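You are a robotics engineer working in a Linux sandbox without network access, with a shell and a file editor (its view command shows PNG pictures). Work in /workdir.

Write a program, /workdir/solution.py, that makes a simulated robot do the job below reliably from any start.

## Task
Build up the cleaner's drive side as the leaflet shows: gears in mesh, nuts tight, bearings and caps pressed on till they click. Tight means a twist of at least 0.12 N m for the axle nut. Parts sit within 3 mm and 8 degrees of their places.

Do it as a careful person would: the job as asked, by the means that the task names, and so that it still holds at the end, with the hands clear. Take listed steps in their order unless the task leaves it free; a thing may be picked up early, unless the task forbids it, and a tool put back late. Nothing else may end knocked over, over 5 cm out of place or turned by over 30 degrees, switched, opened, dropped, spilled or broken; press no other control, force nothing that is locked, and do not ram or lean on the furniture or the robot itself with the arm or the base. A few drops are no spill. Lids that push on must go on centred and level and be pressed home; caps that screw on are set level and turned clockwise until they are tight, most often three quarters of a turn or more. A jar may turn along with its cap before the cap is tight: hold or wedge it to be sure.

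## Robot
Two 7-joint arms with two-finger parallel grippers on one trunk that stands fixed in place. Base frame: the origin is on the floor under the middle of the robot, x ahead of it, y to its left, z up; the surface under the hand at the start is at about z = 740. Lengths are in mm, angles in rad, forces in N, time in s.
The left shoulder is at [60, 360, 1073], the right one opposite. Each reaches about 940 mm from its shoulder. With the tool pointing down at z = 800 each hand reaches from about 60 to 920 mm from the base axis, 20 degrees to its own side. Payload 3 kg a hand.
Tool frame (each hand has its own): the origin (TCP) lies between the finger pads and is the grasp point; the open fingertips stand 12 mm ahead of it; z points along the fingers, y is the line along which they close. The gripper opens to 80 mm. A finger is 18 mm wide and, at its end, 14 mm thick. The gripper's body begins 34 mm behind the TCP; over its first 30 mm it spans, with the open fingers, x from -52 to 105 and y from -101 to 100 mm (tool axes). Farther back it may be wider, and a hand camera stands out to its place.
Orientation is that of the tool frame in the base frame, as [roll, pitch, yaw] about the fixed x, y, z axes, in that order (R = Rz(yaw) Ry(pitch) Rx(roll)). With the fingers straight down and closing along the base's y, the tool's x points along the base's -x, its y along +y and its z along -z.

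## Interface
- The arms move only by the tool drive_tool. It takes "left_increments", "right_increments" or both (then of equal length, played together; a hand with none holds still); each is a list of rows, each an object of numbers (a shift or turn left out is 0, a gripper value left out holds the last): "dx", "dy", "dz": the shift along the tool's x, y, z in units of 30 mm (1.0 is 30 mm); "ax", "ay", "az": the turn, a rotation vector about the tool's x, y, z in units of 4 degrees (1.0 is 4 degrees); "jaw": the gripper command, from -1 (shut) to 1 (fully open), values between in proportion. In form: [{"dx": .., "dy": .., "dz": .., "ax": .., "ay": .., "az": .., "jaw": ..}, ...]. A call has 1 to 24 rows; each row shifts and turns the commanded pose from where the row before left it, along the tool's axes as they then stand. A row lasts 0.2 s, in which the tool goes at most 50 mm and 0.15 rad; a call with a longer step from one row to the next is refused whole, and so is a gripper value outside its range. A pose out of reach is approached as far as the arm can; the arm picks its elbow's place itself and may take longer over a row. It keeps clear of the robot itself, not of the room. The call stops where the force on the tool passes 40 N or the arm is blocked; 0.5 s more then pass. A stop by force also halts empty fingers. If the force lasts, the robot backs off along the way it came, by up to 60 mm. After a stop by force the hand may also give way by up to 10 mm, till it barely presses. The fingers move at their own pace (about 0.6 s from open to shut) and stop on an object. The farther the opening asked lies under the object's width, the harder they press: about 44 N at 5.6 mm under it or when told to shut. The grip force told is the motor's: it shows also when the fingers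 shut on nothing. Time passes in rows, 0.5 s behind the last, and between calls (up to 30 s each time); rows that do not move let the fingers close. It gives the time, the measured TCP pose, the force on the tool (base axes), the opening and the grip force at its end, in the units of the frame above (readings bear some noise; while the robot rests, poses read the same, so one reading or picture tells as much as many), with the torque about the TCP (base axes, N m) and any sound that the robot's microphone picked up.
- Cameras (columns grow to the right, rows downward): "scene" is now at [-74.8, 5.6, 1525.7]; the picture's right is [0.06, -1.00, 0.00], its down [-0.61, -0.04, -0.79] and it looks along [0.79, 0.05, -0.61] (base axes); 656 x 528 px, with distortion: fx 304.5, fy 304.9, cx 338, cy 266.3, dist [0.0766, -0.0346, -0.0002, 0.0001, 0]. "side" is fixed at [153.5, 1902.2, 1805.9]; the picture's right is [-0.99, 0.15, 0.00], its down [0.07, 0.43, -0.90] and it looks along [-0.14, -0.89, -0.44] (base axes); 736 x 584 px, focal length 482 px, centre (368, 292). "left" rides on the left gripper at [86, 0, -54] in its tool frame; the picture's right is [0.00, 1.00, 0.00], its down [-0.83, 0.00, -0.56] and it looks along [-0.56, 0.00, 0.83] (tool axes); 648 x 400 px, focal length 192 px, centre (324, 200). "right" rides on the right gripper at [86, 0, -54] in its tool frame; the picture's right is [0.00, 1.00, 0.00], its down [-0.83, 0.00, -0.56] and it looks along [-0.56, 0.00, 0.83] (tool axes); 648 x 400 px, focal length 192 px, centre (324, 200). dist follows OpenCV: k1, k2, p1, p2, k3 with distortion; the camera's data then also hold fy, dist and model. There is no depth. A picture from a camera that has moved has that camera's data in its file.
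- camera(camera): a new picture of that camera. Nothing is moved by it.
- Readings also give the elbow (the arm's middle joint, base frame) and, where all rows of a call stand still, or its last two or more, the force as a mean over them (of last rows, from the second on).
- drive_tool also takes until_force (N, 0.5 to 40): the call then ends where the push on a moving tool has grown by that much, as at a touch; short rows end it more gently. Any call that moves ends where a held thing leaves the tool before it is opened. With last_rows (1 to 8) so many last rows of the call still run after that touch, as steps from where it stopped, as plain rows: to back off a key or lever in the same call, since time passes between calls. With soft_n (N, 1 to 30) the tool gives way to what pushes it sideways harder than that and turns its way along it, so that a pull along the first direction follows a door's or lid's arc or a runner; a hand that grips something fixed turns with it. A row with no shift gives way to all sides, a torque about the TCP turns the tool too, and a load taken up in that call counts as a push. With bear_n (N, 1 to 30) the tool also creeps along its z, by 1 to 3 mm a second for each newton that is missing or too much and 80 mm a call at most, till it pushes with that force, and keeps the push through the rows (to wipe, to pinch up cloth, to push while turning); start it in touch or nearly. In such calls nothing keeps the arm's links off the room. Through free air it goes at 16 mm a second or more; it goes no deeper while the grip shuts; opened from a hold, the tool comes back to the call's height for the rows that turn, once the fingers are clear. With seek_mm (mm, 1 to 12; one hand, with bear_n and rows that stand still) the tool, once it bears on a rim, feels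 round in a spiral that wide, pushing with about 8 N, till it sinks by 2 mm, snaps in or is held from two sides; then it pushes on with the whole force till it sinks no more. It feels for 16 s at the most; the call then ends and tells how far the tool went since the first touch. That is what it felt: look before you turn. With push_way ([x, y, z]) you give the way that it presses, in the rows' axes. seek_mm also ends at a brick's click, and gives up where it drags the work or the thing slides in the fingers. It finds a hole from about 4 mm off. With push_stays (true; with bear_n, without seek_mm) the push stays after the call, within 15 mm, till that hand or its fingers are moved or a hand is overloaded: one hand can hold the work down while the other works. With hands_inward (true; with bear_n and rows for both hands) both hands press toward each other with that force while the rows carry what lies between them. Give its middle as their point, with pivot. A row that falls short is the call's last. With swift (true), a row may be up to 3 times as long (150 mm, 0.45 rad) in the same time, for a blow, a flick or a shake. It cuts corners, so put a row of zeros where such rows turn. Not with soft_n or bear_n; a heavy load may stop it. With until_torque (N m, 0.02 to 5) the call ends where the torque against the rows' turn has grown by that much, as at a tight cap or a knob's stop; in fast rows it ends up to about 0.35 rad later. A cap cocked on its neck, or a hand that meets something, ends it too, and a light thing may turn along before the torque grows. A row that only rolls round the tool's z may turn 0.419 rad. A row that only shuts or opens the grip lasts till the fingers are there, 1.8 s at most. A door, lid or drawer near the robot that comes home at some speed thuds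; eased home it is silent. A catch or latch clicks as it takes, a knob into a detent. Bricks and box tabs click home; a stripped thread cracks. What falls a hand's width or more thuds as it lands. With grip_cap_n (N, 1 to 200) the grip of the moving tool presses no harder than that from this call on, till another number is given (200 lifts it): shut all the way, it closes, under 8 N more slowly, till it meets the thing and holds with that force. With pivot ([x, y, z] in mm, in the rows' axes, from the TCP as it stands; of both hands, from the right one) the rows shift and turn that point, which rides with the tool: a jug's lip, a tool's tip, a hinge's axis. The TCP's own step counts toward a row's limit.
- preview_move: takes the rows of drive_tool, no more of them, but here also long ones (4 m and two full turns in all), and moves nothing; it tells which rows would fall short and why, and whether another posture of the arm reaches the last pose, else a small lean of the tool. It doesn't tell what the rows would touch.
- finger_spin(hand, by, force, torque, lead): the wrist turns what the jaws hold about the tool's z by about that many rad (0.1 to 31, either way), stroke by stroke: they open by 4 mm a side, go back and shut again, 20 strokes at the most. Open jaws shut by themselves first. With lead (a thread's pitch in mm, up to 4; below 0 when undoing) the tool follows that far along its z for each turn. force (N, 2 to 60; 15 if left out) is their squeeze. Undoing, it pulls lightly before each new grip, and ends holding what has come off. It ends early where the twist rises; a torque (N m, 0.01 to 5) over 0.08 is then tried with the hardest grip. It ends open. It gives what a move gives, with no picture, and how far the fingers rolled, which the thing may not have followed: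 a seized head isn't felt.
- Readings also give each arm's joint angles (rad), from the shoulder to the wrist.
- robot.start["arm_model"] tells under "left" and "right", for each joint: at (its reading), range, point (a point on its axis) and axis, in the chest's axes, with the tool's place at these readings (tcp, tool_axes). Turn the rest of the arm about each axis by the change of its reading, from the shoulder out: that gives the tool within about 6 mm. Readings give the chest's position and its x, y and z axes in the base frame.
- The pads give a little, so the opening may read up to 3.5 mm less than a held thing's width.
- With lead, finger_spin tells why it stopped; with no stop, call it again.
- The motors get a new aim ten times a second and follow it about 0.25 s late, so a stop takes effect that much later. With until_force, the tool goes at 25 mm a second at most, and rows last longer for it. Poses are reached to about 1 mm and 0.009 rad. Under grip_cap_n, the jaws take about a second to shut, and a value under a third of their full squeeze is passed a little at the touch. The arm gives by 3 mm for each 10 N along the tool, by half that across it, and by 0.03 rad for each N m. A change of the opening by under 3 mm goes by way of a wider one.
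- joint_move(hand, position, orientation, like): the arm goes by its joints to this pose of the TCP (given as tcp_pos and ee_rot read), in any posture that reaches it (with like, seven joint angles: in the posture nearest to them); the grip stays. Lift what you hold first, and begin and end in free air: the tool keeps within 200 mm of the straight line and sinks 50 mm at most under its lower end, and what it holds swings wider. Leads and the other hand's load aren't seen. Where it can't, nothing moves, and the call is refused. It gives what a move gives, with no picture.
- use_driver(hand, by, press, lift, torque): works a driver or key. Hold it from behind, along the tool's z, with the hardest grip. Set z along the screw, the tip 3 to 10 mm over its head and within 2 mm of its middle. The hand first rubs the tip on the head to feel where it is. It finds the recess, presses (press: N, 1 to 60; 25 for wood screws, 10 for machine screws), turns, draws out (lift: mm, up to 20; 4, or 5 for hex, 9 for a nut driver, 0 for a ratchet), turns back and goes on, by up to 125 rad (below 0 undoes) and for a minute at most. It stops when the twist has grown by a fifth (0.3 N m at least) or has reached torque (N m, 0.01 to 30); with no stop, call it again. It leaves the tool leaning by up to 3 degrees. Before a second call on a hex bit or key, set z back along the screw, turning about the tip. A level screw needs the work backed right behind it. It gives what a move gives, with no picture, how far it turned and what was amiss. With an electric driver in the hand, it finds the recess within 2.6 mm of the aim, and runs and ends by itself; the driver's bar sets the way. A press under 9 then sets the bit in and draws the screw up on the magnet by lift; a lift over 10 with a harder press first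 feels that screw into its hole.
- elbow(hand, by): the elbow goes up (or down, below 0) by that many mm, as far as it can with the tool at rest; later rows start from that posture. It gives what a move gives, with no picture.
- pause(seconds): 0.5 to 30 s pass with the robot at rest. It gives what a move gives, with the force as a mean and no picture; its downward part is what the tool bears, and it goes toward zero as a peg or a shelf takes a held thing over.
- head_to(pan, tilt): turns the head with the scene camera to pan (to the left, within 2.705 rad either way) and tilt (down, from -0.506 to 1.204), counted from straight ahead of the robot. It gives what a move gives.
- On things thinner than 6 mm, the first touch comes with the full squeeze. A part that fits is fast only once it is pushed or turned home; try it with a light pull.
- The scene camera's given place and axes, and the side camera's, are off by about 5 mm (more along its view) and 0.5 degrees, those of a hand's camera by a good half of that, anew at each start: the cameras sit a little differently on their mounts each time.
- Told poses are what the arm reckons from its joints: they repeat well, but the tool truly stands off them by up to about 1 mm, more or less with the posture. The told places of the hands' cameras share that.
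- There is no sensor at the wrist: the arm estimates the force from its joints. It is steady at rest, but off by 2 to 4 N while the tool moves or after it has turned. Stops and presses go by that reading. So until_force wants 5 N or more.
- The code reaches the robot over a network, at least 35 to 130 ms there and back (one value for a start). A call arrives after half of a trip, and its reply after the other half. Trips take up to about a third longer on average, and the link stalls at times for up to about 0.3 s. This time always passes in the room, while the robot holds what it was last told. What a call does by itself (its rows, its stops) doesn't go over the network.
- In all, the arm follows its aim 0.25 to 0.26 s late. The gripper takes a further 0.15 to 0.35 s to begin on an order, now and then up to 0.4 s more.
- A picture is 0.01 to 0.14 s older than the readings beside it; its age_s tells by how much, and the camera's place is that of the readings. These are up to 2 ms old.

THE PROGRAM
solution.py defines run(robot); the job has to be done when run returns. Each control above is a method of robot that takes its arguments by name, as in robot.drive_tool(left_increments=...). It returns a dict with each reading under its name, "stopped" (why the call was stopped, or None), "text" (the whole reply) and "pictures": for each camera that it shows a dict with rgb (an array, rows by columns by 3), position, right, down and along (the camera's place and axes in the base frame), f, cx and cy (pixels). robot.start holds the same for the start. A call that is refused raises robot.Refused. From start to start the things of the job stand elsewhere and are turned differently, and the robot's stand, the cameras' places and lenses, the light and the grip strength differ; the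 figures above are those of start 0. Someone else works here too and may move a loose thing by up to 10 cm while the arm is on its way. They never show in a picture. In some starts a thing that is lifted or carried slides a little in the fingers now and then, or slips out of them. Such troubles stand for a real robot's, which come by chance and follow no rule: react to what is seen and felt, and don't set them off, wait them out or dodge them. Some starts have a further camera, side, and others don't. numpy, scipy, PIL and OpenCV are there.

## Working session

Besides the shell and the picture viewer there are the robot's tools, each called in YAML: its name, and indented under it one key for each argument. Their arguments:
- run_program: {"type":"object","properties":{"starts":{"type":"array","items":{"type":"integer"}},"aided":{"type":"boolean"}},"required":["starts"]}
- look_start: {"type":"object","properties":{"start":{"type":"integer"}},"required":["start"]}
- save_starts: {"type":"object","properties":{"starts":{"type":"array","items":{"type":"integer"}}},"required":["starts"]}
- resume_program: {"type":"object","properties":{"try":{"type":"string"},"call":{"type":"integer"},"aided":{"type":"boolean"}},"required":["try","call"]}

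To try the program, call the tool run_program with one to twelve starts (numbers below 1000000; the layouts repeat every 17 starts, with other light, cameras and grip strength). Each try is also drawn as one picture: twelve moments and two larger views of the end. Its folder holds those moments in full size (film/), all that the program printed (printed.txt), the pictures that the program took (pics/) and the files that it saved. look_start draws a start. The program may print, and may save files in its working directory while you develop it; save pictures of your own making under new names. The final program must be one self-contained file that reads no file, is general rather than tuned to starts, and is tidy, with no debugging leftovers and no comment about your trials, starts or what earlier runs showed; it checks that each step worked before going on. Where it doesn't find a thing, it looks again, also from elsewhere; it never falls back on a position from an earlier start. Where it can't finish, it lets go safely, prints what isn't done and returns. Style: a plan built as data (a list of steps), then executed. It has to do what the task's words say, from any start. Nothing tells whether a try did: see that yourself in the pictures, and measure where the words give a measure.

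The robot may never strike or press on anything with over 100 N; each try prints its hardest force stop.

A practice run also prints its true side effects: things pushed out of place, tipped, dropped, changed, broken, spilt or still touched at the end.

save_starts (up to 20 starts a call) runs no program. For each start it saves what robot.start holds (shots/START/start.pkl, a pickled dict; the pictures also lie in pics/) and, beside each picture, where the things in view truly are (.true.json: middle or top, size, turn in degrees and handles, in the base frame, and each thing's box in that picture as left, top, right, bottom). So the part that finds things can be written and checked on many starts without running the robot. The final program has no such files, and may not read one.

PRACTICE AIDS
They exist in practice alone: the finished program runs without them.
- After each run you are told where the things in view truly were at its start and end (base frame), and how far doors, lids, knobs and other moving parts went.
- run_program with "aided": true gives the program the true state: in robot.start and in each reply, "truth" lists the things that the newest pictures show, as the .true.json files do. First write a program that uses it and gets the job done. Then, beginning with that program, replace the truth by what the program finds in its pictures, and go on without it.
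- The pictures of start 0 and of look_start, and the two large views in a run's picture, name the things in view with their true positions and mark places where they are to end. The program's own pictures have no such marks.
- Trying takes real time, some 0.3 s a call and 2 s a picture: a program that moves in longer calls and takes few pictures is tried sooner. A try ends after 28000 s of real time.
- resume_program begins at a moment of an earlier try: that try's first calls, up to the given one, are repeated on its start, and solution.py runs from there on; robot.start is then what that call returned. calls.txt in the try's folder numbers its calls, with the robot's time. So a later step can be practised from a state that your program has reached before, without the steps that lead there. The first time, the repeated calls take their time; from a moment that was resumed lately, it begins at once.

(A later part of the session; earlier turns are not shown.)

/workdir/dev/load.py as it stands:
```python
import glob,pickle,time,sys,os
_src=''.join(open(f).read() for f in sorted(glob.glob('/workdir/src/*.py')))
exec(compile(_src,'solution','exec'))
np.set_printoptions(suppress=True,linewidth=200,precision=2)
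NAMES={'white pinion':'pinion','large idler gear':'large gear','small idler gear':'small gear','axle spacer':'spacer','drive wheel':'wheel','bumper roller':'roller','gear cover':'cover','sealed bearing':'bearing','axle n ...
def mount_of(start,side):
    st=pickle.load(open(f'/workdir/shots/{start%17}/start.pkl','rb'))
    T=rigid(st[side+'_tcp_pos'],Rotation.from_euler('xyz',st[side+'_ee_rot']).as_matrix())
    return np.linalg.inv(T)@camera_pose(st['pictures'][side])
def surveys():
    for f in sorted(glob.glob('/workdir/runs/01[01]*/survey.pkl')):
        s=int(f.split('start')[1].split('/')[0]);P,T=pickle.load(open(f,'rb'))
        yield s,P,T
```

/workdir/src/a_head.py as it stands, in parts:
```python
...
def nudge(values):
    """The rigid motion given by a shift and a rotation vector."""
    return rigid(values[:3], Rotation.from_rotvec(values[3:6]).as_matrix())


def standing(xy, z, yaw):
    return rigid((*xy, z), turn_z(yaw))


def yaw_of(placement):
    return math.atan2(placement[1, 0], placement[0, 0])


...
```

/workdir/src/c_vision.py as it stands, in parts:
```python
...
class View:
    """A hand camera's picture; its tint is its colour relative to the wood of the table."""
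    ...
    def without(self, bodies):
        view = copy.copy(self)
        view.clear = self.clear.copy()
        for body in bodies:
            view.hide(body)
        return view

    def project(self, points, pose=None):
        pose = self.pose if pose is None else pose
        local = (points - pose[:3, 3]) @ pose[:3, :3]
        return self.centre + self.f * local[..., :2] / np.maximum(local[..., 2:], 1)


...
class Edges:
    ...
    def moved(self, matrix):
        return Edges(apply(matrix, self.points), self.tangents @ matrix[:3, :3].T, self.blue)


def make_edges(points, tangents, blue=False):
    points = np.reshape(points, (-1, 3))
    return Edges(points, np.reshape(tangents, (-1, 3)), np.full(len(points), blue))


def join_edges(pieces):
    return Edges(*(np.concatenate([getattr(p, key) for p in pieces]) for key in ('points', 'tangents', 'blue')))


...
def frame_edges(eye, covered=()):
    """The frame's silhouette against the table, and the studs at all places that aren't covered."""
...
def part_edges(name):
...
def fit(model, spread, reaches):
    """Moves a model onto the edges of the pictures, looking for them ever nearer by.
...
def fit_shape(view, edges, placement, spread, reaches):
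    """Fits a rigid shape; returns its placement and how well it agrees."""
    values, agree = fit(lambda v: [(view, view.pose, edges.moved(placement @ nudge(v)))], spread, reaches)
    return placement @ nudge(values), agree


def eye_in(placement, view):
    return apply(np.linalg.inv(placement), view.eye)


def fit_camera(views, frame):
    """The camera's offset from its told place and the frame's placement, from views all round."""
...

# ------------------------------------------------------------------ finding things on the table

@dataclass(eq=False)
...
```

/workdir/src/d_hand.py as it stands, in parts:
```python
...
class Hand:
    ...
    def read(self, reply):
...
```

```bash
cd /workdir; cat > dev/log.sh <<'E'
#!/bin/bash
# log.sh run [pattern-exclude]
grep -vE "^    [lr] [0-9.]+ .* w [0-9.]+ *$|^  pic|^  seen|^  lined" runs/$1*/printed.txt | cut -c1-${2:-200}
E
chmod +x dev/log.sh; dev/log.sh 016 170 | head -150
```

```text
== get_bearings
  stock [('large gear', 615.0, -436.0, 0.97), ('small gear', 682.0, -96.0, 0.95), ('pinion', 612.0, -173.0, 0.94), ('cap', 678.0, -161.0, 0.92), ('roller', 625.0, 118.0, 
    l 70.3 [619.3 289.4  13. ] [-0.  0.] f [1.1, 0.2, -1.0] w 0.0 {'until_force': 7} stopped in row 14 (left hand): the force on the tool changed by as much as was asked;
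  table left 740.5
    r 82.4 [ 590.2 -348.2   12.4] [0. 0.] f [-0.7, 0.6, 0.8] w 0.0 {'until_force': 7} stopped in row 14 (right hand): the force on the tool changed by as much as was aske
  table right 739.9
  calibrated left [np.float64(0.66), np.float64(0.8)] [-1.07 -0.08  0.04] [-0.03  0.01  0.02] [802.3  -28.78 740.23] -92.11133385496156
  calibrated right [np.float64(0.77), np.float64(0.6)] [-2.04  2.28 -0.79] [ 0.25  0.28 -0.03] [801.97 -30.21 740.12] -92.11061306013782
  stock [('large gear', 614.0, -435.0, 0.97), ('small gear', 681.0, -96.0, 0.95), ('pinion', 611.0, -173.0, 0.94), ('cap', 678.0, -161.0, 0.91), ('roller', 810.0, -438.0,
== bring_frame
  frame goal [-80. 100.] 10.0 ['small gear', 'bearing']
  pinned small gear [680.84 -96.05] [-0.16 -0.05] 0.78
   pattern 16 -7.1 0.249
    r 171.2 [680.5 -96.   14.5] [202.9   0. ] f [0.0, 0.1, 0.4] w 58.0 {'until_force': 10} 
  gripped [ 0.36  0.23 14.4 ] 42.8
    r 177.8 [629.2 -99.4  14.5] [202.9   0. ] f [0.4, -0.6, 1.8] w 42.8 {'until_force': 7} 
  pinned bearing [703.26  79.63] [ 0.26 -0.37] 1.0
    l 197.4 [703.1  78.7  13. ] [0. 0.] f [0.6, 1.0, -0.7] w 39.4 {'until_force': 10} 
the fingers did not get hold of the bearing: trying again
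== bring_frame
  frame goal [-80. 100.] 10.0 ['bearing']
the bearing is not where it was: trying again
== bring_frame
  frame goal [-80. 100.] 10.0 []
  slide right (5, -42) 64.9956094063294 [-43.73  54.66] 5.466081666101206
  frame [802.38 -30.26 740.05] -92.13 moved [ 0.41 -0.04] 0.82
    r 223.1 [759.9 -32.4  30.4] [0. 0.] f [1.1, -0.5, 0.4] w 29.9 {'until_force': 10} 
  frame rough [758.85  15.03] 84.0 0.8888707
  frame [759.66  16.33 739.97] -96.24 moved [0.81 1.3 ] 0.84
  slide left (5, -42) 89.96319150920665 [-37.69  53.45] 14.125883825764095
  frame [759.83  17.57 740.06] -96.16 moved [0.17 1.24] 0.82
    l 248.0 [716.4  15.7  29.2] [-10.   0.] f [-0.7, -0.1, 0.2] w 30.1 {'until_force': 10} 
  frame rough [724.78  56.98] 82.0 0.8753386
  frame [723.31  56.3  740.2 ] -98.56 moved [-1.47 -0.68] 0.83
== fetch_far_parts
== do spacer at (90.9, 0)
  pinned spacer [ 809.35 -242.82] [ 0.35 -0.82] 0.91
    r 270.2 [ 809.2 -241.6   13.9] [-70.   0.] f [0.5, -0.1, 2.0] w 31.7 {'until_force': 10} 
  gripped [-1.16 -0.29 14.1 ] 16.7
  station spacer at (90.9, 0) 0.07554942858646152 [709.36 -32.51 784.3   -1.2    0.  ]
  frame [723.23  54.99 740.15] -98.66 moved [-0.08 -1.31] 0.73
  pin [-0.18  0.32] 0.42
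  station spacer at (90.9, 0) 0.0010306386445879667 [709.12 -33.79 784.3   -1.2    0.  ]
  in hand [-1.16  0.   14.1 ] [ 0.24 -1.19  0.05] 0.54
  frame [723.22  54.85 740.39] -98.65 moved [-0.01 -0.15] 0.8
  pin [0. 0.] 0.0
    r 283.0 [709.1 -33.9  44.5] [-68.5   0. ] f [0.8, 0.1, 1.4] w 16.7 {'until_force': 9} 
  left 0.3978128920829249
  seated [-0.14  0.02  0.59] 0.74
== do spacer at (-90.9, 0)
  pinned spacer [568.51 150.07] [-0.49 -0.93] 0.93
    l 302.2 [567.4 148.8  12.7] [-40.   0.] f [-2.1, 0.6, 2.7] w 31.7 {'until_force': 10} 
  gripped [-0.03  1.66 12.8 ] 17.5
  station spacer at (-90.9, 0) 0.06486238115967602 [736.87 144.73 783.    -0.68   0.  ]
  frame [723.27  56.48 740.18] -98.64 moved [0.05 1.63] 0.83
  pin [-0.43  0.48] 0.67
  station spacer at (-90.9, 0) 0.020252445041631262 [736.91 146.36 783.    -0.67   0.  ]
  in hand [-0.03  0.   12.8 ] [ 0.69 -0.36  0.05] 0.54
  frame [723.56  56.31 740.26] -98.66 moved [ 0.29 -0.16] 0.85
  pin [0. 0.] 0.0
    l 315.2 [737.1 145.5  42.8] [-38.4   0. ] f [0.9, 0.6, -1.0] w 17.5 {'until_force': 9} 
  left -0.002666219969796657
  seated [-0.25 -0.18 -0.53] 0.76
== do pinion at (5, 0)
  pinned pinion [ 611.91 -171.67] [-0.09  0.33] 0.87
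   pattern 12 -12.8 0.255
   pattern 6 -13.9 0.106
    l 329.8 [ 610.1 -172.9   14.2] [62.2  0. ] f [0.7, 0.0, -1.2] w 47.5 {'until_force': 10} 
  gripped [-2.09 -1.19 13.9 ] 32.6
  station pinion at (5, 0) 37.70058689755393 [724.49  52.61 773.1   -2.51   0.  ]
  frame [723.1   56.54 740.38] -98.62 moved [-0.46  0.23] 0.78
  pin [0.29 0.38] 0.5
  station pinion at (5, 0) 29.517989051698493 [724.05  52.82 773.1   -2.52   0.  ]
  in hand [-2.09  0.   13.9 ] [-0.02  0.26 -0.16] 0.58
  frame [723.22  56.17 740.27] -98.66 moved [ 0.11 -0.37] 0.86
  pin [0. 0.] 0.0
    l 346.7 [723.9  52.7  32.8] [-144.2    0. ] f [0.8, -0.5, -0.3] w 32.6 {'until_force': 9} 
  left -0.10117896906524493
  seated [-0.04  0.21 -0.05] 0.63
== do small gear at (40.45, 0)
  pinned small gear [630.03 -98.69] [ 0.48 -0.45] 0.88
   pattern 16 -7.2 0.252
    l 359.8 [628.  -99.3  13.5] [-175.9    0. ] f [1.4, 0.8, 0.0] w 57.4 {'until_force': 10} 
  gripped [ 2.17 -0.49 13.4 ] 42.7
  station small gear at (40.45, 0) 42.17705431828162 [716.8   14.04 772.6   -1.72   0.  ]
  frame [723.09  56.41 740.21] -98.66 moved [-0.12  0.24] 0.81
  pin [-0.07  0.33] 0.67
  station small gear at (40.45, 0) 38.1330605451085 [716.68  14.28 772.6   -1.72   0.  ]
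  in hand [ 2.17  0.   13.4 ] [ 0.    0.44 -0.54] 0.69
  frame [723.22  56.28 740.24] -98.61 moved [ 0.13 -0.13] 0.79
  pin [0. 0.] 0.0
    l 372.3 [716.3  14.2  32.4] [-98.6   0. ] f [0.0, 0.7, 2.2] w 42.7 {'until_force': 9} 
  left 0.0007608713102627007
  seated [0.   0.22 0.88] 0.83
== do large gear at (-35.45, 0)
  pinned large gear [ 614.93 -435.42] [-0.07 -0.42] 0.74
   pattern 20 -1.2 0.155
    r 390.7 [ 616.  -435.    14.8] [-1.2  0. ] f [-0.5, 1.1, 0.3] w 66.8 {'until_force': 10} 
  gripped [ 1.03 -0.48 14.69] 53.5
    r 398.8 [ 600.6 -169.5   14.6] [-1.2  0. ] f [1.3, 1.2, -0.1] w 53.5 {'until_force': 7} 
  pinned large gear [ 599.4  -169.29] [0.83 0.15] 0.81
   pattern 20 -0.8 0.175
    l 414.7 [ 598.1 -170.1   13.1] [26.2  0. ] f [-0.6, 0.1, -0.5] w 66.8 {'until_force': 10} 
  gripped [-1.44  0.17 13.1 ] 52.7
  station large gear at (-35.45, 0) 14.942972050818561 [728.75  92.75 772.3   -1.72   0.  ]
  frame [723.11  56.97 740.28] -98.66 moved [-0.11  0.69] 0.83
  pin [ 0.01 -0.28] 0.92
  station large gear at (-35.45, 0) 8.420890618842535 [728.65  93.44 772.3   -1.72   0.  ]
  in hand [-1.44  0.   13.1 ] [ 0.14  0.04 -0.64] 0.81
  frame [723.3   56.37 740.19] -98.59 moved [ 0.19 -0.6 ] 1.0
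  pin [0. 0.] 0.0
    l 430.3 [728.5  93.5  32.1] [-98.4   0. ] f [-0.8, 0.0, 0.9] w 52.7 {'until_force': 9} 
  left -0.00029329543622225174
  seated [0.17 0.32 0.26] 0.84
== do wheel at (90.9, 0)
  pinned wheel [ 713.02 -343.87] [0.02 0.13] 0.82
   pattern 8 -0.8 0.013
    r 449.4 [ 713.2 -343.2   47.6] [-0.8  0. ] f [0.1, -0.2, 0.3] w 52.4 {'until_force': 10} 
  gripped [ 0.18 -0.65 47.7 ] 38.2
  station wheel at (90.9, 0) 0.4104556054751345 [709.9  -33.54 806.9   -0.15   0.  ]
  frame [723.    55.04 740.27] -98.65 moved [-0.3  -1.33] 0.83
  pin [-0.19  0.17] 0.42
  station wheel at (90.9, 0) 0.0056319389519985386 [709.5  -34.85 806.9   -0.15   0.  ]
  in hand [ 0.18  0.   47.7 ] [-0.91 -1.5   0.59] 0.73
  frame [723.58  54.95 740.23] -98.63 moved [ 0.58 -0.09] 0.86
  pin [0. 0.] 0.0
    r 463.9 [709.8 -34.1  67.8] [-8.7  0. ] f [1.2, 2.2, -0.1] w 38.2 {'until_force': 9} 
  left 1.1009703814011118
  seated [ 0.03 -0.4  -0.98] 0.78
== do wheel at (-90.9, 0)
  pinned wheel [816.38 272.02] [-0.62  0.02] 0.77
   pattern 8 -15.1 0.023
    l 482.9 [814.8 271.6  45.3] [74.9  0. ] f [1.1, -1.8, 3.0] w 51.8 {'until_force': 10} 
  gripped [-0.84 -1.26 45.3 ] 37.8
  station wheel at (-90.9, 0) 0.339645651397221 [737.1  143.99 804.5    1.42   0.  ]
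  frame [723.28  56.44 740.26] -98.56 moved [-0.3   1.49] 1.0
  pin [-0.49 -0.69] 0.75
  station wheel at (-90.9, 0) 0.016237251111281825 [736.69 145.5  804.5    1.43   0.  ]
  in hand [-0.84  0.   45.3 ] [-0.15 -0.04  0.67] 0.72
  frame [722.96  56.49 740.28] -98.59 moved [-0.31  0.04] 0.83
  pin [0. 0.] 0.0
    l 497.8 [736.8 145.4  64.2] [81.7  0. ] f [-0.7, 0.8, 3.4] w 37.8 {'until_force': 9} 
  left -0.09575462446571237
  seated [ 0.62  0.51 -1.11] 0.75
== do bearing at (90.9, 0)
  pinned bearing [ 697.32 -229.89] [0.32 0.11] 1.0
    r 516.8 [ 697.3 -228.6   14.9] [-0.  0.] f [0.1, 0.7, 0.1] w 39.2 {'until_force': 10} 
  gripped [ 0.02 -1.29 14.9 ] 24.8
  station bearing at (90.9, 0) 102.10452428160679 [709.4  -33.39 816.1    0.02   0.  ]
  frame [722.85  55.03 740.18] -98.64 moved [-0.11 -1.46] 0.83
```

View /workdir/runs/016_start7/film.png

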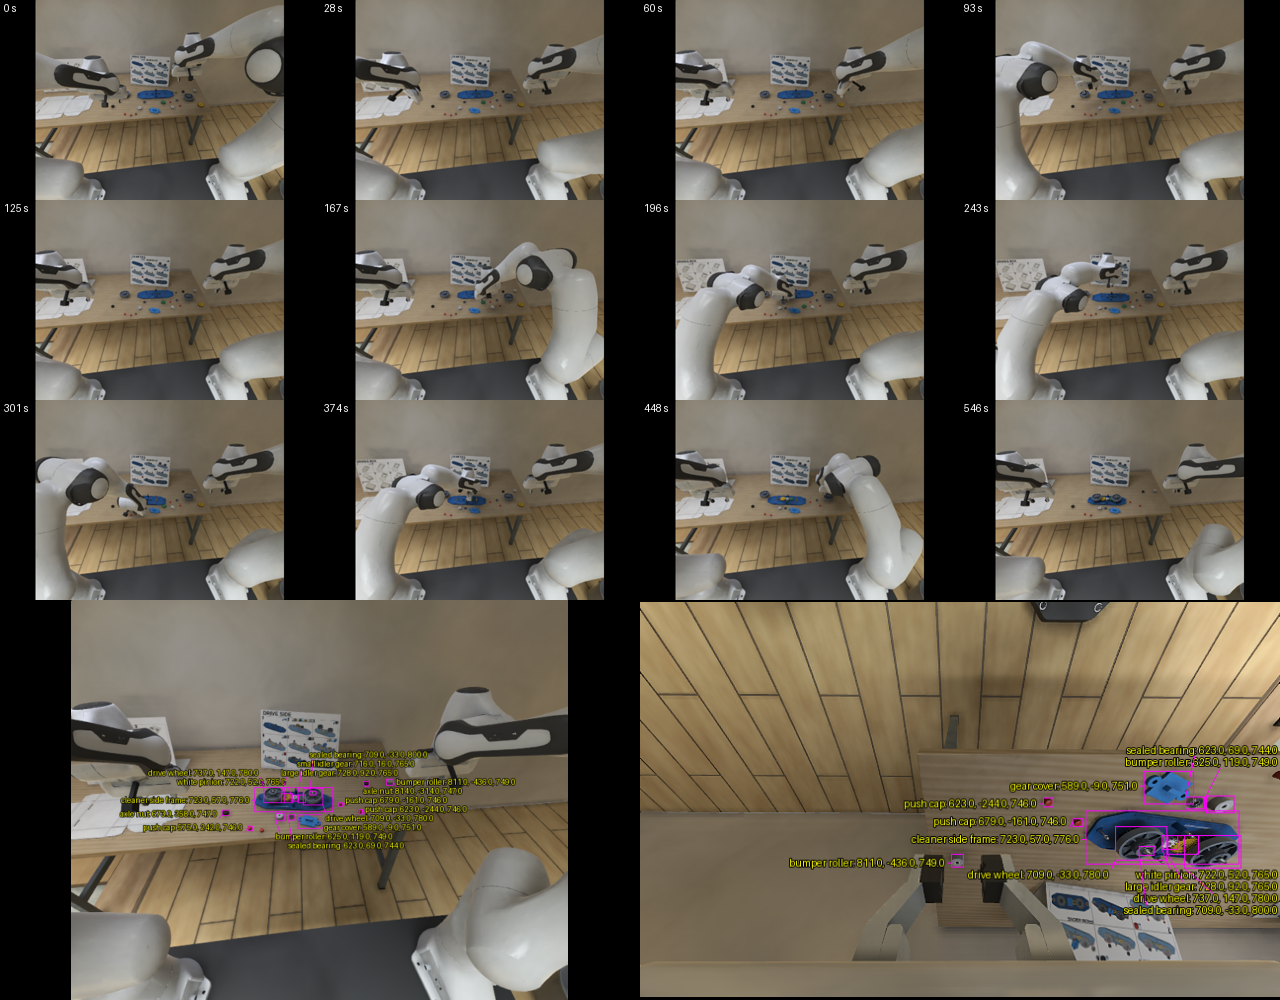

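```bash
cd /workdir; grep -m2 "stopped in row" runs/016_start7/printed.txt; grep -B3 -A3 "did not get hold" runs/016_start7/printed.txt | cut -c1-200; tail -3 runs/016_start7/calls.txt; ls runs/016_start7 runs/016_start7/pics | head -20
```

```text
    l 70.3 [619.3 289.4  13. ] [-0.  0.] f [1.1, 0.2, -1.0] w 0.0 {'until_force': 7} stopped in row 14 (left hand): the force on the tool changed by as much as was asked; the commanded pose now lies on the row's line, as far along as the tool got
    r 82.4 [ 590.2 -348.2   12.4] [0. 0.] f [-0.7, 0.6, 0.8] w 0.0 {'until_force': 7} stopped in row 14 (right hand): the force on the tool changed by as much as was asked; the commanded pose now lies on the row's line, as far along as the tool got
    l 196.1 [702.5  78.5  25.8] [0. 0.] f [0.0, 0.2, -0.5] w 39.4  
    l 197.4 [703.1  78.7  13. ] [0. 0.] f [0.6, 1.0, -0.7] w 39.4 {'until_force': 10} 
    l 198.6 [702.7  78.9  13. ] [0. 0.] f [0.7, 1.5, -1.3] w 0.0  
the fingers did not get hold of the bearing: trying again
== bring_frame
    l 199.8 [702.6  78.9  13.1] [0. 0.] f [0.3, 1.3, -1.1] w 7.9  
    l 201.8 [702.6  79.3  99.1] [0. 0.] f [-0.7, 0.8, -0.7] w 7.9  
271 537.8 s drive_tool
272 539.0 s drive_tool
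273 546.0 s drive_tool
runs/016_start7:
calls.txt
film
film.png
pics
pics.pkl
printed.txt
solution.py

runs/016_start7/pics:
000_left.json
000_left.png
000_right.json
000_right.png
000_scene.json
000_scene.png
000_side.json
000_side.png
007_left.json
007_left.png
```

```bash
cd /workdir; ls -l --time-style=full-iso runs/016_start7/ runs/016_start7/pics | awk '{print $7,$9}' | sed -n '1,14p;$p'; ls runs/016_start7/pics | wc -l
```

```text
 
 
00:00:00.000000000 calls.txt
06:05:18.024444079 film
00:00:00.000000000 film.png
06:04:07.239466048 pics
06:04:07.256232229 pics.pkl
06:04:44.884445568 printed.txt
05:49:24.579274967 solution.py
 
 
 
00:00:00.000000000 000_left.json
00:00:00.000000000 000_left.png
00:00:00.000000000 301_right.png
122
```

```bash
cd /workdir; cat >> dev/load.py <<'E'

def load_run(run):
    d=glob.glob(f'/workdir/runs/{run}*')[0]
    M=pickle.load(open(d+'/pics.pkl','rb'))
    F=[f for f in sorted(glob.glob(d+'/pics/*.png'),key=lambda f:int(os.path.basename(f).split('_')[0])) if not os.path.basename(f).startswith('000')]
    assert len(F)>=len(M),(len(F),len(M))
    for m,f in zip(M,F): m['file']=f
    return M
def view_of(m,corr=None):
    p=dict(m); p['rgb']=cv2.imread(m['file'])[...,::-1]
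    return View(p,m['mount'],m['corr'] if corr is None else corr,m['w'],m['table'])
def overlay(v,edges,scale=3,centre=None,half=60,col=(255,0,0)):
    im=cv2.resize(v.rgb.astype(np.uint8),None,fx=scale,fy=scale,interpolation=cv2.INTER_CUBIC)
    for e in edges:
        for q in v.project(e.points): cv2.circle(im,tuple(np.round((q+.5)*scale-.5).astype(int).tolist()),1,col,-1)
    if centre is not None:
        c=(v.project(np.array(centre))*scale).astype(int);h=half*scale
        im=cv2.copyMakeBorder(im,h,h,h,h,0)[c[1]:c[1]+2*h,c[0]:c[0]+2*h]
    return im
def sheet(ims,n,name='pics/a.png'):
    ims=list(ims);ims+=[ims[0]*0]*(-len(ims)%n)
    cv2.imwrite('/workdir/'+name,np.vstack([np.hstack(ims[i:i+n]) for i in range(0,len(ims),n)])[...,::-1])
E
cat > dev/e6.py <<'E'
exec(open('/workdir/dev/load.py').read())
M=load_run('016')
print([(i,m['side'][0],m['who'][:5]) for i,m in enumerate(M)])
F0=standing((802,-29),740.2,math.radians(-92.1))
for side,idx in (('left',[2,3,8,9,10,11,12]),('right',[6,7,13,14,15,16,17])):
    V=[view_of(M[i],np.zeros(6)) for i in idx]
    for sel in (V,V[2:]):
        c,F,a=fit_camera(sel,F0);print(side,c[:3],np.degrees(c[3:]),F[:3,3],a)
    for v in V:
        v.pose=v.told@nudge(c);G,a=fit_shape(v,frame_edges(eye_in(F,v)),F,(3,3,.5,.001,.001,.02),(3,2,2));print('    ',v.tool[:3,3],round(math.degrees(yaw_of(v.tool))),(G-F)[:3,3],round(math.degrees(yaw_of(G)-yaw_of(F)),2),round(a,2))
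ims=[]
for i,m in enumerate(M):
    if m['who']=='mount' and m['load']:
        v=view_of(m);P=v.tool@m['load'][1];ims.append(overlay(v,[part_edges(m['load'][0]).moved(P)],4,v.tool[:3,3],55))
sheet(ims,4)
E
python3 dev/e6.py
```

```text
[(0, 'l', 'surve'), (1, 'l', 'surve'), (2, 'l', 'surve'), (3, 'l', 'surve'), (4, 'r', 'surve'), (5, 'r', 'surve'), (6, 'r', 'surve'), (7, 'r', 'surve'), (8, 'l', 'calib'), (9, 'l', 'calib'), (10, 'l', 'calib'), (11, 'l', 'calib'), (12, 'l', 'calib'), (13, 'r', 'calib'), (14, 'r', 'calib'), (15, 'r', 'calib'), (16, 'r', 'calib'), (17, 'r', 'calib'), (18, 'r', 'look_'), (19, 'l', 'look_'), (20, 'l', 'look_'), (21, 'r', 'look_'), (22, 'r', 'look_'), (23, 'l', 'look_'), (24, 'l', 'look_'), (25, 'r', 'look_'), (26, 'r', 'look_'), (27, 'r', 'mount'), (28, 'r', 'mount'), (29, 'l', 'look_'), (30, 'l', 'look_'), (31, 'l', 'mount'), (32, 'l', 'mount'), (33, 'l', 'look_'), (34, 'l', 'look_'), (35, 'l', 'mount'), (36, 'l', 'mount'), (37, 'l', 'look_'), (38, 'l', 'look_'), (39, 'l', 'mount'), (40, 'l', 'mount'), (41, 'r', 'look_'), (42, 'l', 'look_'), (43, 'l', 'look_'), (44, 'l', 'mount'), (45, 'l', 'mount'), (46, 'r', 'look_'), (47, 'r', 'look_'), (48, 'r', 'mount'), (49, 'r', 'mount'), (50, 'l', 'look_'), (51, 'l', 'look_'), (52, 'l', 'mount'), (53, 'l', 'mount'), (54, 'r', 'look_'), (55, 'r', 'look_'), (56, 'r', 'mount')]
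left [-1.06 -0.08  0.04] [-0.03  0.    0.02] [802.3  -28.78 740.23] 0.7956533262655712
left [-1.11  0.09  0.06] [ 0.03  0.03 -0.01] [802.34 -28.76 740.2 ] 0.790404899625723
     [769.56 118.63 930.06] -19 [ 0.13 -0.16  0.18] -0.0 0.83
     [559.2  118.74 929.73] -25 [ 1.07  0.09 -0.13] 0.14 0.85
     [756.38 118.41 870.87] -19 [-0.06 -0.07  0.  ] -0.03 0.8
     [737.97 -38.38 901.05] 54 [-0.12  0.4   0.3 ] 0.03 0.79
     [792.44  74.65 901.61] 159 [ 0.22 -0.19 -0.25] -0.03 0.82
     [788.9   66.86 871.11] -124 [-0.03 -0.07 -0.15] 0.01 0.79
     [752.25  -3.82 860.54] -28 [0.06 0.01 0.07] 0.0 0.77
right [-2.03  2.28 -0.79] [ 0.25  0.28 -0.03] [801.97 -30.22 740.12] 0.7752895752895753
right [-2.03  2.01 -1.  ] [ 0.13  0.29 -0.06] [801.99 -30.14 740.2 ] 0.7852487135506003
     [ 768.99 -121.72  930.64] 19 [-0.71 -0.44 -0.45] -0.06 0.84
     [ 559.52 -122.16  930.77] 25 [ 0.81 -0.18 -0.25] -0.35 0.75
     [ 744.23 -175.94  871.22] 15 [ 0.03 -0.09 -0.04] -0.03 0.77
     [759.36  -5.41 901.52] -58 [-0.04  0.6   0.18] 0.01 0.81
     [ 808.65 -122.83  900.99] -162 [ 0.04 -0.06 -0.23] 0.0 0.81
     [ 809.05 -115.69  871.58] 121 [-0.01  0.02 -0.08] -0.01 0.79
     [752.18 -52.66 860.95] 24 [0.04 0.01 0.13] 0.01 0.79
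```

View /workdir/pics/a.png

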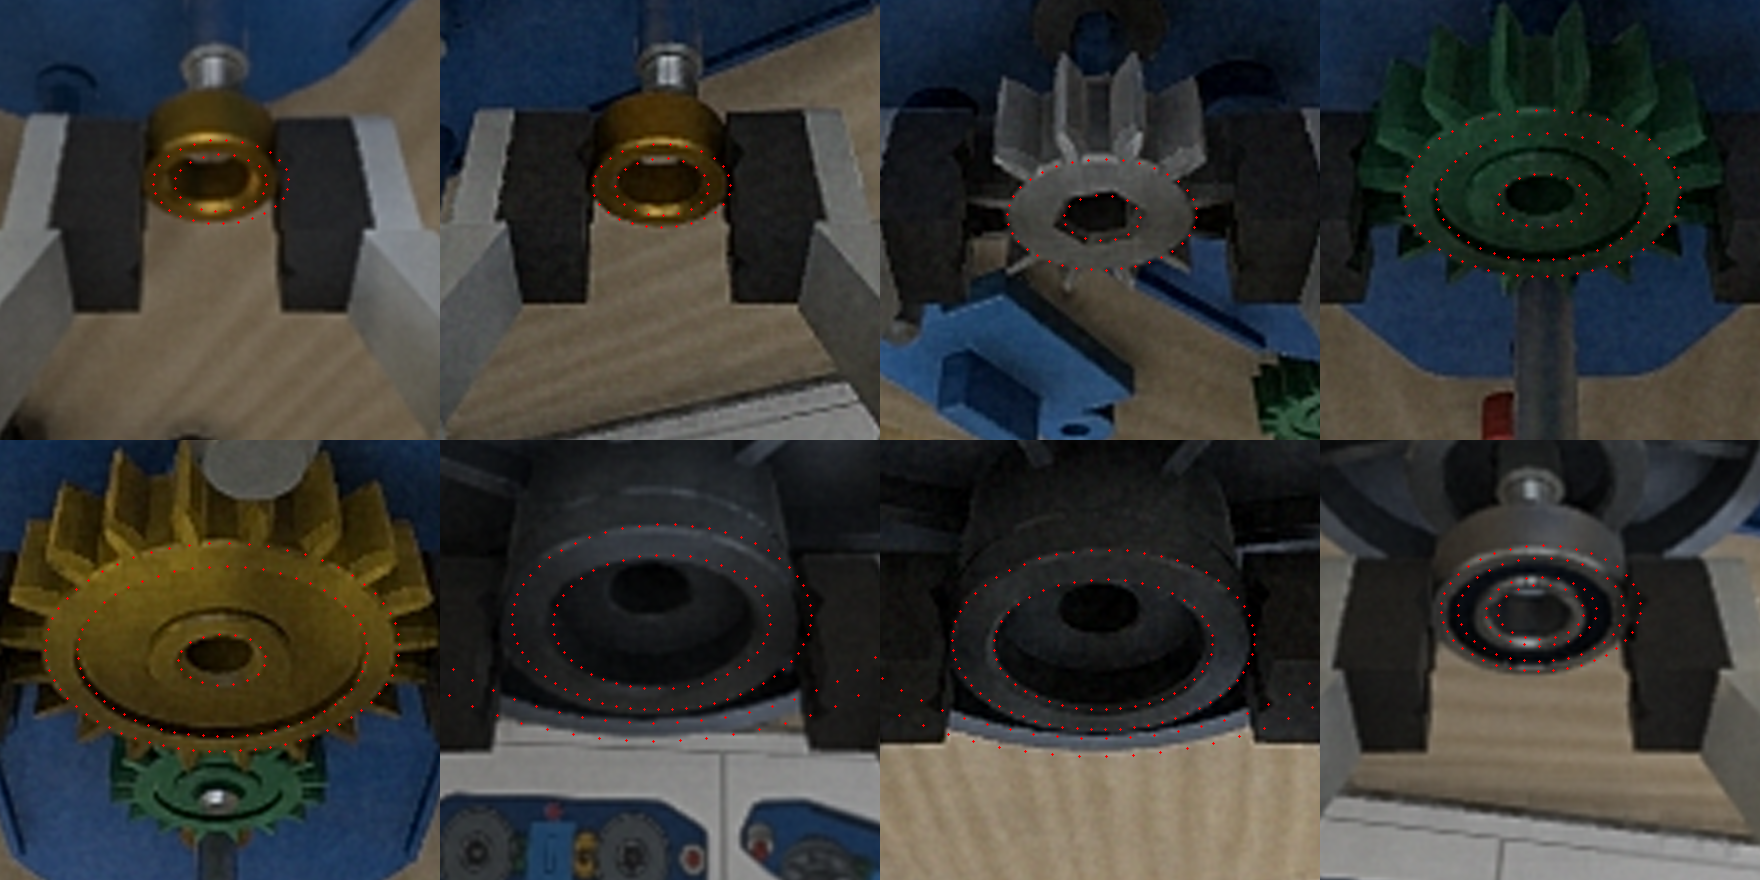

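```bash
cd /workdir; python3 - <<'E'
p='src/c_vision.py';s=open(p).read()
s=s.replace('''# ------------------------------------------------------------------ finding things on the table
''','''def fit_fingers(views):
    """How far the middle between the open fingers lies beside the told TCP, along their line."""
    views = [view.without([]) for view in views]
    for view in views:
        view.clear[:] = 1

    def model(values):
        pads = [make_edges([(x, values[0] + side * (40 + values[1]), z) for x, z in line], [along] * len(line))
                for side in (-1, 1) for line, along in (([(x, 12) for x in range(-6, 7, 2)], (1, 0, 0)),
                                                        ([(-9, z) for z in range(-6, 10, 2)], (0, 0, 1)))]
        return [(view, view.pose, join_edges(pads).moved(view.tool)) for view in views]

    print('  fingers', fit(model, (1.5, 2), (5, 3, 2))) #D
    return fit(model, (1.5, 2), (5, 3, 2))[0][0]


# ------------------------------------------------------------------ finding things on the table
''')
open(p,'w').write(s)
E
cat > dev/e7.py <<'E'
exec(open('/workdir/dev/load.py').read())
M=load_run('016')
ims=[]
for side,idx,c in (('left',[0,1,2,3,8,9,10,11,12],M[30]['corr']),('right',[4,5,6,7,13,14,15,16,17],M[27]['corr'])):
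    V=[view_of(M[i],c) for i in idx]
    fit_fingers(V);fit_fingers(V[:4]);fit_fingers(V[4:])
    pads = [make_edges([(x, side * (40), z) for x, z in line], [along] * len(line))
                for side in (-1, 1) for line, along in (([(x, 12) for x in range(-6, 7, 2)], (1, 0, 0)),
                                                        ([(-9, z) for z in range(-6, 10, 2)], (0, 0, 1)))]
    ims.append(overlay(V[0],[join_edges(pads).moved(V[0].tool)],6)[6*190:6*270,6*200:6*450])
sheet(ims,1)
C=pickle.load(open('dev/cal.pkl','rb'))
for s,P,T in surveys():
    for side in('left','right'):
        print(s,side,end=''); fit_fingers([View(p,mount_of(s,side),C[s,side][0],80,740) for p in P if p['side']==side])
E
python3 dev/e7.py
```

```text
  fingers (array([-0.39, -0.1 ]), np.float64(0.7703703703703704))
  fingers (array([-0.37,  0.01]), np.float64(0.7666666666666667))
  fingers (array([-0.39, -0.21]), np.float64(0.78))
  fingers (array([-1.32,  0.31]), np.float64(0.6814814814814815))
  fingers (array([-1.27,  0.24]), np.float64(0.675))
  fingers (array([-1.35,  0.36]), np.float64(0.66))
5 left  fingers (array([-0.03,  0.55]), np.float64(0.675))
5 right  fingers (array([1.02, 0.02]), np.float64(0.7458333333333333))
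0 left  fingers (array([-0.03,  0.51]), np.float64(0.7333333333333333))
0 right  fingers (array([0.04, 0.84]), np.float64(0.7375))
1 left  fingers (array([-0.34,  0.45]), np.float64(0.5333333333333333))
1 right  fingers (array([-1.34,  0.66]), np.float64(0.6625))
11 left  fingers (array([0.32, 0.17]), np.float64(0.6833333333333333))
11 right  fingers (array([-0.98,  0.43]), np.float64(0.7125))
13 left  fingers (array([-0.21,  0.32]), np.float64(0.6541666666666667))
13 right  fingers (array([-0.2 ,  0.15]), np.float64(0.6291666666666667))
16 left  fingers (array([0.43, 0.51]), np.float64(0.5916666666666667))
16 right  fingers (array([ 0.77, -0.08]), np.float64(0.525))
3 left  fingers (array([0.29, 0.22]), np.float64(0.6708333333333333))
3 right  fingers (array([-1.56,  0.18]), np.float64(0.6791666666666667))
8 left  fingers (array([-0.47,  0.63]), np.float64(0.6333333333333333))
8 right  fingers (array([0.9 , 0.54]), np.float64(0.6958333333333333))
```

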